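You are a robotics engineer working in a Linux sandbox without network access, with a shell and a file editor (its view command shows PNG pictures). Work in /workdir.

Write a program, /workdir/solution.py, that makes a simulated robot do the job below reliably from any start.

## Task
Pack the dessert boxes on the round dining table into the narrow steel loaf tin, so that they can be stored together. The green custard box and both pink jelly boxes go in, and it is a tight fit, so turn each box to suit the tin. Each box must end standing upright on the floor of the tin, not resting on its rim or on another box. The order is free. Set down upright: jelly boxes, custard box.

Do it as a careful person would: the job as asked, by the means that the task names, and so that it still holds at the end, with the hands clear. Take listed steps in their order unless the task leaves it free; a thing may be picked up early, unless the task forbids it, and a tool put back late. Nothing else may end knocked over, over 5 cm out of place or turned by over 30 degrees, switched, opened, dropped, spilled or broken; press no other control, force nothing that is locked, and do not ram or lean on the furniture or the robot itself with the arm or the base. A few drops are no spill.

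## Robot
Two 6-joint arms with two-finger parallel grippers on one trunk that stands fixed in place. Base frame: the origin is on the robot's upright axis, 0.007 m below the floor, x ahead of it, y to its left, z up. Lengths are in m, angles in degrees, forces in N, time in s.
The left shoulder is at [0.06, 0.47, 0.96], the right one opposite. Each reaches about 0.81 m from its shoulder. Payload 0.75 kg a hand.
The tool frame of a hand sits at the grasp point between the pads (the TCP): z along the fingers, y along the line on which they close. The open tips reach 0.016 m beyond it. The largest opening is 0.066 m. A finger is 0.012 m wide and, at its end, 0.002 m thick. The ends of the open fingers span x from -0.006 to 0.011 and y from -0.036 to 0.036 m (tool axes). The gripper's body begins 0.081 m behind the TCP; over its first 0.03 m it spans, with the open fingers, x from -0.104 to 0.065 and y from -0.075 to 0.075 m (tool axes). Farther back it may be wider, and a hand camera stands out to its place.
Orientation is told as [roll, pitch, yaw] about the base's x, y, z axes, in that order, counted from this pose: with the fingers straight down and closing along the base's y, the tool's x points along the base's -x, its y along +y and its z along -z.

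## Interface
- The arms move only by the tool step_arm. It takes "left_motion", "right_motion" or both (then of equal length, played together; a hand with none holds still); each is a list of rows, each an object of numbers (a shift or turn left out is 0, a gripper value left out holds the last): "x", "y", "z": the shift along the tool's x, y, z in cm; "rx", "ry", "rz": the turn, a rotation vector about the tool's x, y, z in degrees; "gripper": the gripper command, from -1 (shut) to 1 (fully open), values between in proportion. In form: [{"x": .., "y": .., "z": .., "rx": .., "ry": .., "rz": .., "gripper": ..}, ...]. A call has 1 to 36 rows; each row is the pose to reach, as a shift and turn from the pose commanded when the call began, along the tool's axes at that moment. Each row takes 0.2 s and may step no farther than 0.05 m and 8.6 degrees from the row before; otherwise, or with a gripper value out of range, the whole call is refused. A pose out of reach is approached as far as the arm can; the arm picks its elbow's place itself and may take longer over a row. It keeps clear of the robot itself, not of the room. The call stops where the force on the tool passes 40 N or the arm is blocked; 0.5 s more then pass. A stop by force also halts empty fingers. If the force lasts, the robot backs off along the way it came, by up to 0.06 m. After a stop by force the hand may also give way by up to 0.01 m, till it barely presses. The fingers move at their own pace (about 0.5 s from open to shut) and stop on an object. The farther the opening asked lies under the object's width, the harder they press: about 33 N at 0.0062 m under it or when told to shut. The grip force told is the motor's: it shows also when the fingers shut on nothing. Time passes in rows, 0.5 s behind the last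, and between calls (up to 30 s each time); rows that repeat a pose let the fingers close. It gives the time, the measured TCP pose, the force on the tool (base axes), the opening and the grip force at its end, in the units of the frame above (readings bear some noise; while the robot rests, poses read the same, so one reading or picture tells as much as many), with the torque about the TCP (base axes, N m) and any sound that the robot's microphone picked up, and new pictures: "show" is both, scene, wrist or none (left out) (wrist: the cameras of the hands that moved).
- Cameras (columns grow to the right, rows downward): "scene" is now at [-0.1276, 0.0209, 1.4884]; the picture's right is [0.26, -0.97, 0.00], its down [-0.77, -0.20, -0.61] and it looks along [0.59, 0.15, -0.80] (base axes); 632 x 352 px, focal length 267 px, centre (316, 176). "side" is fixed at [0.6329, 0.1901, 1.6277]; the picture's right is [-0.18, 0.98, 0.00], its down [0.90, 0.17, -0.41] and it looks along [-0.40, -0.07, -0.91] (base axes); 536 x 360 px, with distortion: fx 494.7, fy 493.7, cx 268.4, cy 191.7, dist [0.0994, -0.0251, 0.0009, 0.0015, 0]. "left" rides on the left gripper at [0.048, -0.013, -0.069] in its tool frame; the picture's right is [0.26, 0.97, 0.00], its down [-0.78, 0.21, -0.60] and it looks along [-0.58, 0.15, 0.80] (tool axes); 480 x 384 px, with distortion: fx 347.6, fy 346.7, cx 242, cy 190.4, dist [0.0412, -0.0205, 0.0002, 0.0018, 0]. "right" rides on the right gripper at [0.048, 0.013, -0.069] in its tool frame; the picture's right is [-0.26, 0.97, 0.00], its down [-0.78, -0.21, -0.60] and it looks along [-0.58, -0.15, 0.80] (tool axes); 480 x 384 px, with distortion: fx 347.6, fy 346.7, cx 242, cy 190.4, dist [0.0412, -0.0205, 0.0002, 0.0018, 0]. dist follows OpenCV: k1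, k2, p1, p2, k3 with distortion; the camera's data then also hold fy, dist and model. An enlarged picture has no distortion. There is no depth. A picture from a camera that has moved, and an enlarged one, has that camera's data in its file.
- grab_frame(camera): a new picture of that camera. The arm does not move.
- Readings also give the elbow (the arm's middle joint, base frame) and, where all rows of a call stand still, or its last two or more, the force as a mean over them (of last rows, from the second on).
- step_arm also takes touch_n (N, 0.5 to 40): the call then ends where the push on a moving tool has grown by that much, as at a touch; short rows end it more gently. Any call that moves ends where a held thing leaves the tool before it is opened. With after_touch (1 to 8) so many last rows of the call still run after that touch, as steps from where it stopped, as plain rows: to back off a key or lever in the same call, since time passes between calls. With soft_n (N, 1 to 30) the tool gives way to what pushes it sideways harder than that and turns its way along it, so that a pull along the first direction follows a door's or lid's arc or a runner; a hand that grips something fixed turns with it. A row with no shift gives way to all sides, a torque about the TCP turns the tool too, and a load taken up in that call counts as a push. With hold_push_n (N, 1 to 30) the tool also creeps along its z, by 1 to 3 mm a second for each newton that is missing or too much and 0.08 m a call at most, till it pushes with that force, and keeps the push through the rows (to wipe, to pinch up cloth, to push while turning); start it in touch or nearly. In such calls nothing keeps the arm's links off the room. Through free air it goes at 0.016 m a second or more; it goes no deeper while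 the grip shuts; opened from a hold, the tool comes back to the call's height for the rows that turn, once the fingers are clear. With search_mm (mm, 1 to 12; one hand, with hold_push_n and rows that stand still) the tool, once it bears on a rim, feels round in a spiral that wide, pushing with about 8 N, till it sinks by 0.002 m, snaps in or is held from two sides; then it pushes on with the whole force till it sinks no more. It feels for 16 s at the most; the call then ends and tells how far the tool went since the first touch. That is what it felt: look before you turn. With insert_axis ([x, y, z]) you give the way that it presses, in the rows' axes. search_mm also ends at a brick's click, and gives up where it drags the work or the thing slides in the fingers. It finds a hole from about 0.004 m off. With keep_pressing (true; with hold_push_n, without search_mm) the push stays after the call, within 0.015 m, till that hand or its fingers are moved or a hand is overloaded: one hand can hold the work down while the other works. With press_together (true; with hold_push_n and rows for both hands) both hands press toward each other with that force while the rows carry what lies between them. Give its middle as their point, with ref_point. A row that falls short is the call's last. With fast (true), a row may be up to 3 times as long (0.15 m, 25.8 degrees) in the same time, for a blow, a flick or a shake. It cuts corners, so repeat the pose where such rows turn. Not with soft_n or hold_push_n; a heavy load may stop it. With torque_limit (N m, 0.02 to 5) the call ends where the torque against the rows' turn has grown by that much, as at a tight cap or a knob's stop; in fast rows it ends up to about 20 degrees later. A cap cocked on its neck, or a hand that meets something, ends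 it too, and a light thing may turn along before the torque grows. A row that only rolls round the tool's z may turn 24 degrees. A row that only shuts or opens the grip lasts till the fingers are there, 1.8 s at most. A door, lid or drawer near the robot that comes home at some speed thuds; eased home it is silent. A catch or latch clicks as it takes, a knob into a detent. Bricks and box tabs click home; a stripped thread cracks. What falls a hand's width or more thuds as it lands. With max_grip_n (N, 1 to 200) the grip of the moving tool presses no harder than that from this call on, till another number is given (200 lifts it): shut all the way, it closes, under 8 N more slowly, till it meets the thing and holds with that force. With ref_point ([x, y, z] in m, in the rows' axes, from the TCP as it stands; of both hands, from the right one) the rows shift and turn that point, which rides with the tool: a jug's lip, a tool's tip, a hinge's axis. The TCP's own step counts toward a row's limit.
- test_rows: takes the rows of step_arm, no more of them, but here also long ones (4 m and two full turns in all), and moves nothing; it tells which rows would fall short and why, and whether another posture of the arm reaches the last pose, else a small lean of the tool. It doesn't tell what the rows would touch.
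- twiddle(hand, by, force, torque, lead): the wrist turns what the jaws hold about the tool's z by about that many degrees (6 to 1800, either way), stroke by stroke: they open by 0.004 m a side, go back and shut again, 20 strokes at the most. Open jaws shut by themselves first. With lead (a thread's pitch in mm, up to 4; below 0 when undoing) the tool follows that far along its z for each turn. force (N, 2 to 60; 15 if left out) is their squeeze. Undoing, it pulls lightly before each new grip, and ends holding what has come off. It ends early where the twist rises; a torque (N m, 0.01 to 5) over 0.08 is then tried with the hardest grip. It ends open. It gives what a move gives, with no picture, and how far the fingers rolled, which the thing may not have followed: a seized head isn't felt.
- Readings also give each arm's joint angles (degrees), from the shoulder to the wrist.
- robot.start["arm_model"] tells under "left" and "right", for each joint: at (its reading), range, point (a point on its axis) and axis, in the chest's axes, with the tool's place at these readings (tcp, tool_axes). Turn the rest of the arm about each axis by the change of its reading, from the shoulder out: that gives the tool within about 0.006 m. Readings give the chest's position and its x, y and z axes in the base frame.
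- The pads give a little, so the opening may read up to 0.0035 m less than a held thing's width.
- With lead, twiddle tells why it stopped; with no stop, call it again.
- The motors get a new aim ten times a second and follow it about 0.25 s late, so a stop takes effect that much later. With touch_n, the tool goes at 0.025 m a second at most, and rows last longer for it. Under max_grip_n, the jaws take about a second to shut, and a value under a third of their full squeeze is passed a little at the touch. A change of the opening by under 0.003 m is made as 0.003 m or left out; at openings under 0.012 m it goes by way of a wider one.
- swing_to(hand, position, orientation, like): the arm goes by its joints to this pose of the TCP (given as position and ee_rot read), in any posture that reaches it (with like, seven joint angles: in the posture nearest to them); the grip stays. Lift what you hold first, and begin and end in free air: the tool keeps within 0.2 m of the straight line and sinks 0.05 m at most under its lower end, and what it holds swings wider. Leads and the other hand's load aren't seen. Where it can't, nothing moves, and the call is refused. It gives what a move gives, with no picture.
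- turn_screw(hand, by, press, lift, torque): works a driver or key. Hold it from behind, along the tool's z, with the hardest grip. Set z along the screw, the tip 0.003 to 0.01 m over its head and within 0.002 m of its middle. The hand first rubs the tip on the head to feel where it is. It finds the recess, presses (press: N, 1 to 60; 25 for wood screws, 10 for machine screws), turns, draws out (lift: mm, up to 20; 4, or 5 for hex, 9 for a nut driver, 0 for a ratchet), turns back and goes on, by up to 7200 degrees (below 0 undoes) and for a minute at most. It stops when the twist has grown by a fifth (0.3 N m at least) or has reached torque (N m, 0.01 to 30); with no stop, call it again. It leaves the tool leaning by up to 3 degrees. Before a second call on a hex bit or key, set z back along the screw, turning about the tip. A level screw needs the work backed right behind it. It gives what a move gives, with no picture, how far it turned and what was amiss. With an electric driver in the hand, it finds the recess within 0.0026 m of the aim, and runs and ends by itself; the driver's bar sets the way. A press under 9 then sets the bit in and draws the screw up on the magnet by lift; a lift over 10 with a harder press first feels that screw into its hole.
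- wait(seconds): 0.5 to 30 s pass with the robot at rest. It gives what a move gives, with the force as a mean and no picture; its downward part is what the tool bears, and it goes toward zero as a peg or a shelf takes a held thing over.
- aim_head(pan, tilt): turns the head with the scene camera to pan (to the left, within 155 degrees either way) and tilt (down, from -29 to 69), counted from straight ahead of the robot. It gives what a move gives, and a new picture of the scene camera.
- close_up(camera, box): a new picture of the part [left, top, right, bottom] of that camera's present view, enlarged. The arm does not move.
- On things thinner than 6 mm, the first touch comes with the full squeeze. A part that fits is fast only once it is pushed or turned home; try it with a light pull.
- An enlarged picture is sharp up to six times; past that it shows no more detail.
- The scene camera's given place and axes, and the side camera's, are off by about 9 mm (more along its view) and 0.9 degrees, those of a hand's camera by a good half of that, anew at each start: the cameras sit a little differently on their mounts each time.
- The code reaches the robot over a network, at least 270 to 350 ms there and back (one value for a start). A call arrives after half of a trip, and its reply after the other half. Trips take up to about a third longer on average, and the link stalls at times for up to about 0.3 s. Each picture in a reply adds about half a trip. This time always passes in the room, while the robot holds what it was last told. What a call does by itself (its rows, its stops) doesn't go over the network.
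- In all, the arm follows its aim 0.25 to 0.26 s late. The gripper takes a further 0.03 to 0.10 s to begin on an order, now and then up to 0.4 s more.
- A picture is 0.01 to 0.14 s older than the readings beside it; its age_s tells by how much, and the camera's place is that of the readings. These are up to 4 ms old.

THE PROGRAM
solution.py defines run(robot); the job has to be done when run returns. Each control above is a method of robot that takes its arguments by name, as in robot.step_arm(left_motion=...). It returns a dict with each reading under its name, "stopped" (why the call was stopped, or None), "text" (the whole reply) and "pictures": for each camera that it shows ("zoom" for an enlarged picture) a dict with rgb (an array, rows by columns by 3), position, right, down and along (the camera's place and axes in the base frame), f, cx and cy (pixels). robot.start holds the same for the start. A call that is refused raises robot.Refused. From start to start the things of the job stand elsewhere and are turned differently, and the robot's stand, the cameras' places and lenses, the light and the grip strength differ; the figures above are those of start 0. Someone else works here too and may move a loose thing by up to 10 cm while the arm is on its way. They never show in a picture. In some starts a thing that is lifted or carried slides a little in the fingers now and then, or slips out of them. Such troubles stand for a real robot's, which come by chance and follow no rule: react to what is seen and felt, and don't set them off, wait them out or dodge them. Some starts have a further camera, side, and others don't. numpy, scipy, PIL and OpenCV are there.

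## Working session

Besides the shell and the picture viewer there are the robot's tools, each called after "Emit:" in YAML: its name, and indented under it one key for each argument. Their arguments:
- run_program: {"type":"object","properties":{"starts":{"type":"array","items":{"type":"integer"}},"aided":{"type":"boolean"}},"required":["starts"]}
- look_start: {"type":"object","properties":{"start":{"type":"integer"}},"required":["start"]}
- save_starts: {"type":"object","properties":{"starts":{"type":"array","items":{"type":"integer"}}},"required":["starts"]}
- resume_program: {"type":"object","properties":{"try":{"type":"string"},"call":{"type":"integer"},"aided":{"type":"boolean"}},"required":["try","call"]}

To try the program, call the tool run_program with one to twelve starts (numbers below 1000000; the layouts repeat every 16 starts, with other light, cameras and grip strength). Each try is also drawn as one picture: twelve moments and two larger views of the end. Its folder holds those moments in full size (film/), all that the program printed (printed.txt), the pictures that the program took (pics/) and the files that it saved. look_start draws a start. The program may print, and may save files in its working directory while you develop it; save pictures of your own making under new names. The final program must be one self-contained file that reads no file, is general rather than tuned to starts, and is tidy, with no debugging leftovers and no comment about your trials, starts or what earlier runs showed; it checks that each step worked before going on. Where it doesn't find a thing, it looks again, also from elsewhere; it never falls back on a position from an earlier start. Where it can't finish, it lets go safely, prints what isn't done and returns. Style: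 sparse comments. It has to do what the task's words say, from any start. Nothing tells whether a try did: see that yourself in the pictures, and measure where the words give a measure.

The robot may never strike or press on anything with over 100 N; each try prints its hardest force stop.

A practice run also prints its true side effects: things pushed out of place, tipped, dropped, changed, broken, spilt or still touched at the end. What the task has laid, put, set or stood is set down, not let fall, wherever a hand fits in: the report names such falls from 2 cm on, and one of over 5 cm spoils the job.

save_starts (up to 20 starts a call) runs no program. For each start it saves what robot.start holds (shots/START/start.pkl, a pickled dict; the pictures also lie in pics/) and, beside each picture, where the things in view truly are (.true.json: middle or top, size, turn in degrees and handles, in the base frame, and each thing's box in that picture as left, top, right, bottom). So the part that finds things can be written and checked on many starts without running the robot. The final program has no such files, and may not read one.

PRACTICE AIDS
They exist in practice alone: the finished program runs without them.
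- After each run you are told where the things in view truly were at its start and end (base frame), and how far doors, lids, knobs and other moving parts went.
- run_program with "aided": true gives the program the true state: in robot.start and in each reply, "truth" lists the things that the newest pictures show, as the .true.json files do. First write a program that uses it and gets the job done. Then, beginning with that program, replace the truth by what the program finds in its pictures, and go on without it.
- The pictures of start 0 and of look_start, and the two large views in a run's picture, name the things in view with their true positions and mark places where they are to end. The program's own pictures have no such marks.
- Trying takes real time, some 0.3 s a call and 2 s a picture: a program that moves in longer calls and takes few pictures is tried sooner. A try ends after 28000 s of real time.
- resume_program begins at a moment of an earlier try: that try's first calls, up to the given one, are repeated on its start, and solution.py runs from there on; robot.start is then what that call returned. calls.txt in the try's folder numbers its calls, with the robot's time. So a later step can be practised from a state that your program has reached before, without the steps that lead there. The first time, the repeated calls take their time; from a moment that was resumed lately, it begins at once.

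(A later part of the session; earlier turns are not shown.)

Emit:
run_program:
  starts: [6000,6001,6002,6003,6004,6005,6006,6007,6008,6009,6010,6011]

```text
start 6000: the program ran to its end; ended at 315 s after 220 calls; force stops 0; side effects: none; picture: runs/039_start6000/film.png
truly, at the start (base frame, m): jelly powder box middle [0.413, 0.368, 0.794], turned 7.0 degrees; loaf tin top [0.389, 0.144, 0.753], turned 7.0 degrees; jelly powder box middle [0.465, -0.069, 0.794], turned 7.0 degrees; custard powder box middle [0.511, 0.219, 0.814], turned -83.0 degrees; loaf tin middle [0.389, 0.144, 0.784], turned 7.0 degrees; kitchen timer dial middle [0.711, -0.019, 0.797], turned to 0.0 degrees (shut 0.0, open 355.0); kitchen timer middle [0.711, -0.019, 0.766], turned -83.0 degrees
truly, at the end (base frame, m): jelly powder box middle [0.378, 0.215, 0.798], turned 6.0 degrees; loaf tin top [0.389, 0.143, 0.753], turned 7.0 degrees; jelly powder box middle [0.394, 0.071, 0.798], turned 6.0 degrees; custard powder box middle [0.387, 0.145, 0.818], turned -83.0 degrees
truly, parts that move: kitchen timer dial turns from 0 (shut) to 355 (open) degrees: 0 at the start, 0 to 0 on the way, 0 at the end
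All three boxes stand in the tin.

start 6001: the program ran to its end; ended at 237 s after 184 calls; force stops 0; side effects: none; picture: runs/039_start6001/film.png
truly, at the start (base frame, m): jelly powder box middle [0.378, 0.277, 0.793], turned 3.0 degrees; loaf tin top [0.34, 0.055, 0.752], turned 3.0 degrees; jelly powder box middle [0.401, -0.162, 0.793], turned 3.0 degrees; custard powder box middle [0.466, 0.121, 0.813], turned -87.0 degrees; loaf tin middle [0.34, 0.055, 0.783], turned 3.0 degrees; kitchen timer dial middle [0.65, -0.129, 0.796], turned to 0.0 degrees (shut 0.0, open 355.0); kitchen timer middle [0.65, -0.129, 0.766], turned -87.0 degrees; round dining table middle [0.639, 0.071, 0.371], turned -87.0 degrees
truly, at the end (base frame, m): jelly powder box middle [0.334, 0.127, 0.797], turned 2.0 degrees; loaf tin top [0.34, 0.055, 0.752], turned 3.0 degrees; jelly powder box middle [0.343, -0.017, 0.797], turned 3.0 degrees; custard powder box middle [0.34, 0.056, 0.817], turned -86.0 degrees
truly, parts that move: kitchen timer dial turns from 0 (shut) to 355 (open) degrees: 0 at the start, 0 to 0 on the way, 0 at the end
All three boxes stand in the tin.

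start 6002: the program ran to its end; ended at 232 s after 171 calls; force stops 0; side effects: none; picture: runs/039_start6002/film.png
truly, at the start (base frame, m): jelly powder box middle [0.43, 0.245, 0.794], turned -3.0 degrees; loaf tin top [0.367, 0.028, 0.753], turned -3.0 degrees; jelly powder box middle [0.404, -0.194, 0.794], turned -3.0 degrees; custard powder box middle [0.5, 0.081, 0.814], turned -93.0 degrees; loaf tin middle [0.367, 0.028, 0.784], turned -3.0 degrees
truly, at the end (base frame, m): jelly powder box middle [0.369, 0.103, 0.798], turned -3.0 degrees; loaf tin top [0.367, 0.028, 0.753], turned -3.0 degrees; jelly powder box middle [0.359, -0.046, 0.798], turned -3.0 degrees; custard powder box middle [0.363, 0.026, 0.818], turned -94.0 degrees
truly, parts that move: kitchen timer dial turns from 0 (shut) to 355 (open) degrees: 0 at the start, 0 to 0 on the way, 0 at the end
All three boxes stand in the tin.

start 6003: the program ran to its end; ended at 270 s after 183 calls; force stops 0; side effects: none; picture: runs/039_start6003/film.png
truly, at the start (base frame, m): jelly powder box middle [0.425, 0.253, 0.79], turned 0.0 degrees; loaf tin top [0.375, 0.033, 0.749], turned 0.0 degrees; jelly powder box middle [0.424, -0.187, 0.79], turned 0.0 degrees; custard powder box middle [0.505, 0.093, 0.81], turned -90.0 degrees; loaf tin middle [0.375, 0.033, 0.78], turned 0.0 degrees; kitchen timer dial middle [0.674, -0.168, 0.793], turned to 0.0 degrees (shut 0.0, open 355.0); kitchen timer middle [0.674, -0.168, 0.762], turned -90.0 degrees
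truly, at the end (base frame, m): jelly powder box middle [0.373, 0.104, 0.794], turned -1.0 degrees; loaf tin top [0.375, 0.033, 0.749], turned 0.0 degrees; jelly powder box middle [0.371, -0.038, 0.794], turned 0.0 degrees; custard powder box middle [0.371, 0.033, 0.814], turned -91.0 degrees
truly, parts that move: kitchen timer dial turns from 0 (shut) to 355 (open) degrees: 0 at the start, 0 to 0 on the way, 0 at the end
All three boxes stand in the tin.

start 6004: the program ran to its end; ended at 245 s after 184 calls; force stops 0; side effects: none; picture: runs/039_start6004/film.png
truly, at the start (base frame, m): jelly powder box middle [0.351, 0.318, 0.801], turned 5.0 degrees; loaf tin top [0.32, 0.095, 0.76], turned 5.0 degrees; jelly powder box middle [0.388, -0.12, 0.801], turned 5.0 degrees; custard powder box middle [0.444, 0.165, 0.821], turned -85.0 degrees; loaf tin middle [0.32, 0.095, 0.791], turned 5.0 degrees; kitchen timer dial middle [0.635, -0.08, 0.803], turned to 0.0 degrees (shut 0.0, open 355.0); kitchen timer middle [0.635, -0.08, 0.773], turned -85.0 degrees; round dining table middle [0.619, 0.12, 0.378], turned -85.0 degrees
truly, at the end (base frame, m): jelly powder box middle [0.312, 0.167, 0.805], turned 4.0 degrees; loaf tin top [0.32, 0.094, 0.76], turned 5.0 degrees; jelly powder box middle [0.325, 0.023, 0.805], turned 6.0 degrees; custard powder box middle [0.32, 0.096, 0.825], turned -84.0 degrees
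truly, parts that move: kitchen timer dial turns from 0 (shut) to 355 (open) degrees: 0 at the start, 0 to 0 on the way, 0 at the end
All three boxes stand in the tin.

start 6005: the program ran to its end; ended at 422 s after 283 calls; force stops 0; side effects: none; picture: runs/039_start6005/film.png
truly, at the start (base frame, m): jelly powder box middle [0.468, 0.339, 0.789], turned 4.0 degrees; loaf tin top [0.432, 0.117, 0.748], turned 4.0 degrees; jelly powder box middle [0.496, -0.1, 0.789], turned 4.0 degrees; custard powder box middle [0.558, 0.185, 0.809], turned -86.0 degrees; loaf tin middle [0.432, 0.117, 0.779], turned 4.0 degrees
truly, at the end (base frame, m): jelly powder box middle [0.426, 0.188, 0.793], turned 3.0 degrees; loaf tin top [0.432, 0.116, 0.748], turned 4.0 degrees; jelly powder box middle [0.436, 0.044, 0.793], turned 3.0 degrees; custard powder box middle [0.433, 0.114, 0.813], turned -86.0 degrees
truly, parts that move: kitchen timer dial turns from 0 (shut) to 355 (open) degrees: 0 at the start, 0 to 0 on the way, 0 at the end
Looking again: the jelly box could not be lined up with its place
All three boxes stand in the tin.

start 6006: the program ran to its end; ended at 241 s after 185 calls; force stops 0; side effects: none; picture: runs/039_start6006/film.png
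truly, at the start (base frame, m): jelly powder box middle [0.408, 0.224, 0.794], turned 4.0 degrees; loaf tin top [0.374, 0.001, 0.753], turned 4.0 degrees; jelly powder box middle [0.439, -0.215, 0.794], turned 4.0 degrees; custard powder box middle [0.499, 0.07, 0.814], turned -86.0 degrees; loaf tin middle [0.374, 0.001, 0.784], turned 4.0 degrees; kitchen timer dial middle [0.687, -0.178, 0.797], turned to 0.0 degrees (shut 0.0, open 355.0)
truly, at the end (base frame, m): jelly powder box middle [0.367, 0.071, 0.798], turned 4.0 degrees; loaf tin top [0.374, 0.001, 0.753], turned 4.0 degrees; jelly powder box middle [0.377, -0.069, 0.798], turned 4.0 degrees; custard powder box middle [0.375, -0.002, 0.818], turned -85.0 degrees
truly, parts that move: kitchen timer dial turns from 0 (shut) to 355 (open) degrees: 0 at the start, 0 to 0 on the way, 0 at the end
All three boxes stand in the tin.

start 6007: the program ran to its end; ended at 234 s after 176 calls; force stops 0; side effects: none; picture: runs/039_start6007/film.png
truly, at the start (base frame, m): jelly powder box middle [0.375, 0.33, 0.799], turned 2.0 degrees; loaf tin top [0.333, 0.108, 0.758], turned 2.0 degrees; jelly powder box middle [0.391, -0.11, 0.799], turned 2.0 degrees; custard powder box middle [0.461, 0.173, 0.819], turned -88.0 degrees; loaf tin middle [0.333, 0.108, 0.789], turned 2.0 degrees; kitchen timer dial middle [0.64, -0.081, 0.802], turned to 0.0 degrees (shut 0.0, open 355.0); kitchen timer middle [0.64, -0.081, 0.771], turned -88.0 degrees; round dining table middle [0.633, 0.119, 0.377], turned -88.0 degrees
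truly, at the end (base frame, m): jelly powder box middle [0.328, 0.18, 0.803], turned 1.0 degrees; loaf tin top [0.333, 0.108, 0.758], turned 2.0 degrees; jelly powder box middle [0.334, 0.035, 0.803], turned 2.0 degrees; custard powder box middle [0.331, 0.107, 0.823], turned -87.0 degrees
truly, parts that move: kitchen timer dial turns from 0 (shut) to 355 (open) degrees: 0 at the start, 0 to 0 on the way, 0 at the end
All three boxes stand in the tin.

start 6008: the program ran to its end; ended at 464 s after 328 calls; force stops 0; side effects: none; picture: runs/039_start6008/film.png
truly, at the start (base frame, m): jelly powder box middle [0.473, 0.319, 0.803], turned 4.0 degrees; loaf tin top [0.439, 0.096, 0.762], turned 4.0 degrees; jelly powder box middle [0.505, -0.119, 0.803], turned 4.0 degrees; custard powder box middle [0.564, 0.166, 0.823], turned -86.0 degrees; loaf tin middle [0.439, 0.096, 0.793], turned 4.0 degrees
truly, at the end (base frame, m): jelly powder box middle [0.433, 0.168, 0.807], turned 4.0 degrees; loaf tin top [0.439, 0.096, 0.762], turned 4.0 degrees; jelly powder box middle [0.443, 0.02, 0.807], turned 4.0 degrees; custard powder box middle [0.434, 0.09, 0.827], turned -86.0 degrees
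truly, parts that move: kitchen timer dial turns from 0 (shut) to 355 (open) degrees: 0 at the start, 0 to 0 on the way, 0 at the end
Looking again: the jelly box could not be lined up with its place
All three boxes stand in the tin.

start 6009: the program ran to its end; ended at 277 s after 193 calls; force stops 0; side effects: none; picture: runs/039_start6009/film.png
truly, at the start (base frame, m): jelly powder box middle [0.447, 0.289, 0.8], turned -2.0 degrees; loaf tin top [0.388, 0.072, 0.759], turned -2.0 degrees; jelly powder box middle [0.429, -0.15, 0.8], turned -2.0 degrees; custard powder box middle [0.52, 0.126, 0.82], turned -92.0 degrees; loaf tin middle [0.388, 0.072, 0.79], turned -2.0 degrees; kitchen timer dial middle [0.679, -0.141, 0.802], turned to 0.0 degrees (shut 0.0, open 355.0); kitchen timer middle [0.679, -0.141, 0.772], turned -92.0 degrees
truly, at the end (base frame, m): jelly powder box middle [0.388, 0.142, 0.804], turned -3.0 degrees; loaf tin top [0.388, 0.072, 0.759], turned -2.0 degrees; jelly powder box middle [0.384, 0.0, 0.804], turned -2.0 degrees; custard powder box middle [0.387, 0.076, 0.824], turned -91.0 degrees
truly, parts that move: kitchen timer dial turns from 0 (shut) to 355 (open) degrees: 0 at the start, 0 to 0 on the way, 0 at the end
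All three boxes stand in the tin.

start 6010: the program ran to its end; ended at 316 s after 231 calls; force stops 0; side effects: none; picture: runs/039_start6010/film.png
truly, at the start (base frame, m): jelly powder box middle [0.381, 0.262, 0.79], turned 0.0 degrees; loaf tin top [0.331, 0.042, 0.749], turned 0.0 degrees; jelly powder box middle [0.381, -0.178, 0.79], turned 0.0 degrees; custard powder box middle [0.461, 0.102, 0.81], turned -90.0 degrees; loaf tin middle [0.331, 0.042, 0.78], turned 0.0 degrees; kitchen timer dial middle [0.631, -0.158, 0.793], turned to 0.0 degrees (shut 0.0, open 355.0); kitchen timer middle [0.631, -0.158, 0.762], turned -90.0 degrees; round dining table middle [0.631, 0.042, 0.368], turned -90.0 degrees
truly, at the end (base frame, m): jelly powder box middle [0.331, 0.117, 0.794], turned 0.0 degrees; loaf tin top [0.331, 0.042, 0.749], turned 0.0 degrees; jelly powder box middle [0.329, -0.032, 0.794], turned -1.0 degrees; custard powder box middle [0.33, 0.045, 0.814], turned -89.0 degrees
truly, parts that move: kitchen timer dial turns from 0 (shut) to 355 (open) degrees: 0 at the start, 0 to 0 on the way, 0 at the end
Looking again: stopped in row 6 (left hand): the held thing left the tool; the commanded pose is now the measured one
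Looking again: stopped in row 6 (right hand): the held thing left the tool; the commanded pose is now the measured one
All three boxes stand in the tin.

start 6011: the program ran to its end; ended at 221 s after 167 calls; force stops 0; side effects: none; picture: runs/039_start6011/film.png
truly, at the start (base frame, m): jelly powder box middle [0.414, 0.326, 0.793], turned 4.0 degrees; loaf tin top [0.379, 0.103, 0.752], turned 4.0 degrees; jelly powder box middle [0.444, -0.113, 0.793], turned 4.0 degrees; custard powder box middle [0.505, 0.172, 0.813], turned -86.0 degrees; loaf tin middle [0.379, 0.103, 0.783], turned 4.0 degrees; kitchen timer dial middle [0.692, -0.077, 0.796], turned to 0.0 degrees (shut 0.0, open 355.0); kitchen timer middle [0.692, -0.077, 0.766], turned -86.0 degrees
truly, at the end (base frame, m): jelly powder box middle [0.374, 0.175, 0.797], turned 3.0 degrees; loaf tin top [0.379, 0.103, 0.752], turned 4.0 degrees; jelly powder box middle [0.385, 0.034, 0.797], turned 5.0 degrees; custard powder box middle [0.374, 0.105, 0.817], turned -86.0 degrees
truly, parts that move: kitchen timer dial turns from 0 (shut) to 355 (open) degrees: 0 at the start, 0 to 0 on the way, 0 at the end
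All three boxes stand in the tin.
```

```bash
cd /workdir && cmp solution.py final_v6.py && echo same && wc -l solution.py && grep -n -E "open\(|pickle|truth|imwrite|savez|\.save\(" solution.py; grep -n "#" solution.py | head -80
```

```text
same
1382 solution.py
28:# ---------------------------------------------------------------- geometry
146:# ---------------------------------------------------------------- pictures
229:    # Cosines of the viewing angle between which a face gets its colour back from the gloss.
254:        # Print on the box has more of the box's colour beyond it; a true border has not.
487:# ---------------------------------------------------------------- arms
493:    # Degrees by which friction lets each joint trail its command.
495:    # Below this elbow angle, the joints' friction can read as a force large enough to stop the arm.
686:# ---------------------------------------------------------------- the table
774:        # The dim part of the patch may be the box's reflection in the tin.
843:# ---------------------------------------------------------------- planning
991:# ---------------------------------------------------------------- handling
1143:        # A box that can't be made out is taken to hang as low as it can.
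1330:# ---------------------------------------------------------------- the job
```

Emit:
run_program:
  starts: [6012,6013,6014,6015,7013,7016,7011,8123,9250,10407,24682,135793]

```text
start 6012: the program ran to its end; ended at 242 s after 178 calls; force stops 0; side effects: none; picture: runs/040_start6012/film.png
truly, at the start (base frame, m): jelly powder box middle [0.365, 0.293, 0.796], turned 5.0 degrees; loaf tin top [0.336, 0.07, 0.755], turned 5.0 degrees; jelly powder box middle [0.407, -0.145, 0.796], turned 5.0 degrees; custard powder box middle [0.46, 0.142, 0.816], turned -85.0 degrees; loaf tin middle [0.336, 0.07, 0.786], turned 5.0 degrees; round dining table middle [0.635, 0.098, 0.374], turned -85.0 degrees
truly, at the end (base frame, m): jelly powder box middle [0.326, 0.142, 0.8], turned 5.0 degrees; loaf tin top [0.337, 0.069, 0.755], turned 5.0 degrees; jelly powder box middle [0.342, -0.004, 0.8], turned 6.0 degrees; custard powder box middle [0.333, 0.07, 0.82], turned -84.0 degrees
truly, parts that move: kitchen timer dial turns from 0 (shut) to 355 (open) degrees: 0 at the start, 0 to 0 on the way, 0 at the end
All three boxes stand in the tin.

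start 6013: the program ran to its end; ended at 300 s after 218 calls; force stops 0; side effects: none; picture: runs/040_start6013/film.png
truly, at the start (base frame, m): jelly powder box middle [0.423, 0.349, 0.802], turned 5.0 degrees; loaf tin top [0.39, 0.126, 0.761], turned 5.0 degrees; jelly powder box middle [0.457, -0.09, 0.802], turned 5.0 degrees; custard powder box middle [0.515, 0.196, 0.822], turned -85.0 degrees; loaf tin middle [0.39, 0.126, 0.792], turned 5.0 degrees; kitchen timer dial middle [0.705, -0.05, 0.805], turned to 0.0 degrees (shut 0.0, open 355.0); kitchen timer middle [0.705, -0.05, 0.774], turned -85.0 degrees
truly, at the end (base frame, m): jelly powder box middle [0.382, 0.197, 0.806], turned 4.0 degrees; loaf tin top [0.391, 0.125, 0.761], turned 5.0 degrees; jelly powder box middle [0.398, 0.052, 0.806], turned 5.0 degrees; custard powder box middle [0.39, 0.125, 0.826], turned -85.0 degrees
truly, parts that move: kitchen timer dial turns from 0 (shut) to 355 (open) degrees: 0 at the start, 0 to 0 on the way, 0 at the end
All three boxes stand in the tin.

start 6014: the program ran to its end; ended at 241 s after 183 calls; force stops 0; side effects: none; picture: runs/040_start6014/film.png
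truly, at the start (base frame, m): jelly powder box middle [0.416, 0.247, 0.793], turned -3.0 degrees; loaf tin top [0.355, 0.03, 0.752], turned -3.0 degrees; jelly powder box middle [0.393, -0.192, 0.793], turned -3.0 degrees; custard powder box middle [0.488, 0.083, 0.813], turned -93.0 degrees; loaf tin middle [0.355, 0.03, 0.783], turned -3.0 degrees; kitchen timer dial middle [0.644, -0.185, 0.796], turned to 0.0 degrees (shut 0.0, open 355.0)
truly, at the end (base frame, m): jelly powder box middle [0.357, 0.104, 0.797], turned -4.0 degrees; loaf tin top [0.355, 0.03, 0.752], turned -3.0 degrees; jelly powder box middle [0.35, -0.043, 0.797], turned -2.0 degrees; custard powder box middle [0.352, 0.029, 0.817], turned -94.0 degrees
truly, parts that move: kitchen timer dial turns from 0 (shut) to 355 (open) degrees: 0 at the start, 0 to 0 on the way, 0 at the end
All three boxes stand in the tin.

start 6015: the program ran to its end; ended at 238 s after 177 calls; force stops 0; side effects: none; picture: runs/040_start6015/film.png
truly, at the start (base frame, m): jelly powder box middle [0.399, 0.276, 0.788], turned 7.0 degrees; loaf tin top [0.375, 0.052, 0.747], turned 7.0 degrees; jelly powder box middle [0.45, -0.161, 0.788], turned 7.0 degrees; custard powder box middle [0.497, 0.126, 0.808], turned -83.0 degrees; loaf tin middle [0.375, 0.052, 0.778], turned 7.0 degrees; kitchen timer dial middle [0.696, -0.112, 0.791], turned to 0.0 degrees (shut 0.0, open 355.0); kitchen timer middle [0.696, -0.112, 0.761], turned -83.0 degrees
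truly, at the end (base frame, m): jelly powder box middle [0.366, 0.121, 0.792], turned 6.0 degrees; loaf tin top [0.375, 0.052, 0.747], turned 7.0 degrees; jelly powder box middle [0.384, -0.019, 0.792], turned 7.0 degrees; custard powder box middle [0.374, 0.051, 0.812], turned -84.0 degrees
truly, parts that move: kitchen timer dial turns from 0 (shut) to 355 (open) degrees: 0 at the start, 0 to 0 on the way, 0 at the end
All three boxes stand in the tin.

start 7013: the program ran to its end; ended at 320 s after 227 calls; force stops 0; side effects: none; picture: runs/040_start7013/film.png
truly, at the start (base frame, m): jelly powder box middle [0.468, 0.339, 0.787], turned 4.0 degrees; loaf tin top [0.432, 0.117, 0.746], turned 4.0 degrees; jelly powder box middle [0.496, -0.1, 0.787], turned 4.0 degrees; custard powder box middle [0.558, 0.185, 0.807], turned -86.0 degrees; loaf tin middle [0.432, 0.117, 0.777], turned 4.0 degrees; kitchen timer dial middle [0.744, -0.064, 0.79], turned to 0.0 degrees (shut 0.0, open 355.0); kitchen timer middle [0.744, -0.064, 0.759], turned -86.0 degrees
truly, at the end (base frame, m): jelly powder box middle [0.428, 0.187, 0.791], turned 3.0 degrees; loaf tin top [0.432, 0.116, 0.746], turned 4.0 degrees; jelly powder box middle [0.438, 0.041, 0.791], turned 3.0 degrees; custard powder box middle [0.436, 0.111, 0.811], turned -86.0 degrees
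truly, parts that move: kitchen timer dial turns from 0 (shut) to 355 (open) degrees: 0 at the start, 0 to 0 on the way, 0 at the end
All three boxes stand in the tin.

start 7016: the program ran to its end; ended at 428 s after 293 calls; force stops 0; side effects: none; picture: runs/040_start7016/film.png
truly, at the start (base frame, m): jelly powder box middle [0.473, 0.319, 0.799], turned 4.0 degrees; loaf tin top [0.439, 0.096, 0.758], turned 4.0 degrees; jelly powder box middle [0.505, -0.119, 0.799], turned 4.0 degrees; custard powder box middle [0.564, 0.166, 0.819], turned -86.0 degrees; loaf tin middle [0.439, 0.096, 0.789], turned 4.0 degrees
truly, at the end (base frame, m): jelly powder box middle [0.431, 0.167, 0.803], turned 4.0 degrees; loaf tin top [0.439, 0.096, 0.758], turned 4.0 degrees; jelly powder box middle [0.44, 0.026, 0.803], turned 5.0 degrees; custard powder box middle [0.438, 0.094, 0.823], turned -86.0 degrees
truly, parts that move: kitchen timer dial turns from 0 (shut) to 355 (open) degrees: 0 at the start, 0 to 0 on the way, 0 at the end
Looking again: the jelly box has slid down in the fingers
All three boxes stand in the tin.

start 7011: the program ran to its end; ended at 244 s after 179 calls; force stops 0; side effects: none; picture: runs/040_start7011/film.png
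truly, at the start (base frame, m): jelly powder box middle [0.425, 0.253, 0.794], turned 0.0 degrees; loaf tin top [0.375, 0.033, 0.753], turned 0.0 degrees; jelly powder box middle [0.424, -0.187, 0.794], turned 0.0 degrees; custard powder box middle [0.505, 0.092, 0.814], turned -90.0 degrees; loaf tin middle [0.375, 0.033, 0.784], turned 0.0 degrees; kitchen timer dial middle [0.674, -0.168, 0.797], turned to 0.0 degrees (shut 0.0, open 355.0); kitchen timer middle [0.674, -0.168, 0.766], turned -90.0 degrees; round dining table middle [0.675, 0.032, 0.372], turned -90.0 degrees
truly, at the end (base frame, m): jelly powder box middle [0.375, 0.104, 0.798], turned -1.0 degrees; loaf tin top [0.375, 0.033, 0.753], turned 0.0 degrees; jelly powder box middle [0.373, -0.04, 0.798], turned 0.0 degrees; custard powder box middle [0.375, 0.03, 0.818], turned -91.0 degrees
truly, parts that move: kitchen timer dial turns from 0 (shut) to 355 (open) degrees: 0 at the start, 0 to 0 on the way, 0 at the end
All three boxes stand in the tin.

start 8123: the program ran to its end; ended at 271 s after 179 calls; force stops 0; side effects: none; picture: runs/040_start8123/film.png
truly, at the start (base frame, m): jelly powder box middle [0.414, 0.326, 0.788], turned 4.0 degrees; loaf tin top [0.379, 0.103, 0.747], turned 4.0 degrees; jelly powder box middle [0.444, -0.113, 0.788], turned 4.0 degrees; custard powder box middle [0.505, 0.172, 0.808], turned -86.0 degrees; loaf tin middle [0.379, 0.103, 0.778], turned 4.0 degrees; round dining table middle [0.678, 0.123, 0.366], turned -86.0 degrees
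truly, at the end (base frame, m): jelly powder box middle [0.375, 0.174, 0.792], turned 4.0 degrees; loaf tin top [0.379, 0.103, 0.747], turned 4.0 degrees; jelly powder box middle [0.388, 0.036, 0.792], turned 5.0 degrees; custard powder box middle [0.379, 0.106, 0.812], turned -86.0 degrees
truly, parts that move: kitchen timer dial turns from 0 (shut) to 355 (open) degrees: 0 at the start, 0 to 0 on the way, 0 at the end
All three boxes stand in the tin.

start 9250: the program ran to its end; ended at 265 s after 209 calls; force stops 0; side effects: none; picture: runs/040_start9250/film.png
truly, at the start (base frame, m): jelly powder box middle [0.43, 0.245, 0.795], turned -3.0 degrees; loaf tin top [0.367, 0.029, 0.754], turned -3.0 degrees; jelly powder box middle [0.404, -0.194, 0.795], turned -3.0 degrees; custard powder box middle [0.5, 0.081, 0.815], turned -93.0 degrees; loaf tin middle [0.367, 0.029, 0.785], turned -3.0 degrees
truly, at the end (base frame, m): jelly powder box middle [0.369, 0.102, 0.799], turned -4.0 degrees; loaf tin top [0.367, 0.028, 0.754], turned -3.0 degrees; jelly powder box middle [0.362, -0.044, 0.799], turned -3.0 degrees; custard powder box middle [0.367, 0.027, 0.819], turned -93.0 degrees
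truly, parts that move: kitchen timer dial turns from 0 (shut) to 355 (open) degrees: 0 at the start, 0 to 0 on the way, 0 at the end
Looking again: stopped in row 7 (left hand): the held thing left the tool; the commanded pose is now the measured one
All three boxes stand in the tin.

start 10407: the program ran to its end; ended at 292 s after 217 calls; force stops 0; side effects: none; picture: runs/040_start10407/film.png
truly, at the start (base frame, m): jelly powder box middle [0.375, 0.33, 0.794], turned 2.0 degrees; loaf tin top [0.333, 0.108, 0.753], turned 2.0 degrees; jelly powder box middle [0.391, -0.11, 0.794], turned 2.0 degrees; custard powder box middle [0.461, 0.173, 0.814], turned -88.0 degrees; loaf tin middle [0.333, 0.108, 0.784], turned 2.0 degrees; kitchen timer dial middle [0.64, -0.081, 0.797], turned to 0.0 degrees (shut 0.0, open 355.0)
truly, at the end (base frame, m): jelly powder box middle [0.328, 0.18, 0.798], turned 1.0 degrees; loaf tin top [0.333, 0.108, 0.753], turned 2.0 degrees; jelly powder box middle [0.337, 0.04, 0.798], turned 2.0 degrees; custard powder box middle [0.331, 0.107, 0.818], turned -87.0 degrees
truly, parts that move: kitchen timer dial turns from 0 (shut) to 355 (open) degrees: 0 at the start, 0 to 0 on the way, 0 at the end
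Looking again: stopped in row 7 (right hand): the held thing left the tool; the commanded pose is now the measured one
All three boxes stand in the tin.

start 24682: the program ran to its end; ended at 510 s after 380 calls; force stops 0; side effects: none; picture: runs/040_start24682/film.png
truly, at the start (base frame, m): jelly powder box middle [0.381, 0.262, 0.79], turned 0.0 degrees; loaf tin top [0.331, 0.042, 0.749], turned 0.0 degrees; jelly powder box middle [0.381, -0.178, 0.79], turned 0.0 degrees; custard powder box middle [0.461, 0.102, 0.81], turned -90.0 degrees; loaf tin middle [0.331, 0.042, 0.78], turned 0.0 degrees; kitchen timer dial middle [0.631, -0.158, 0.792], turned to 0.0 degrees (shut 0.0, open 355.0); kitchen timer middle [0.631, -0.158, 0.762], turned -90.0 degrees; round dining table middle [0.631, 0.042, 0.367], turned -90.0 degrees
truly, at the end (base frame, m): jelly powder box middle [0.332, 0.114, 0.794], turned 0.0 degrees; loaf tin top [0.331, 0.042, 0.749], turned 0.0 degrees; jelly powder box middle [0.33, -0.032, 0.794], turned 0.0 degrees; custard powder box middle [0.331, 0.042, 0.814], turned -90.0 degrees
truly, parts that move: kitchen timer dial turns from 0 (shut) to 355 (open) degrees: 0 at the start, 0 to 0 on the way, 0 at the end
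Looking again: the jelly box has slid down in the fingers
Looking again: the jelly box has slid down in the fingers
Looking again: the jelly box has slid down in the fingers
Looking again: stopped in row 6 (right hand): the held thing left the tool; the commanded pose is now the measured one
Looking again: stopped in row 7 (left hand): the held thing left the tool; the commanded pose is now the measured one
All three boxes stand in the tin.

start 135793: the program ran to its end; ended at 416 s after 320 calls; force stops 0; side effects: none; picture: runs/040_start135793/film.png
truly, at the start (base frame, m): jelly powder box middle [0.378, 0.277, 0.79], turned 3.0 degrees; loaf tin top [0.34, 0.055, 0.749], turned 3.0 degrees; jelly powder box middle [0.401, -0.162, 0.79], turned 3.0 degrees; custard powder box middle [0.466, 0.121, 0.81], turned -87.0 degrees; loaf tin middle [0.34, 0.055, 0.78], turned 3.0 degrees; round dining table middle [0.639, 0.071, 0.368], turned -87.0 degrees
truly, at the end (base frame, m): jelly powder box middle [0.337, 0.128, 0.794], turned 3.0 degrees; loaf tin top [0.34, 0.054, 0.749], turned 3.0 degrees; jelly powder box middle [0.342, -0.017, 0.794], turned 3.0 degrees; custard powder box middle [0.34, 0.053, 0.814], turned -86.0 degrees
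truly, parts that move: kitchen timer dial turns from 0 (shut) to 355 (open) degrees: 0 at the start, 0 to 0 on the way, 0 at the end
Looking again: the jelly box has slid down in the fingers
Looking again: stopped in row 6 (left hand): the held thing left the tool; the commanded pose is now the measured one
Looking again: the custard box has slid down in the fingers
All three boxes stand in the tin.
```

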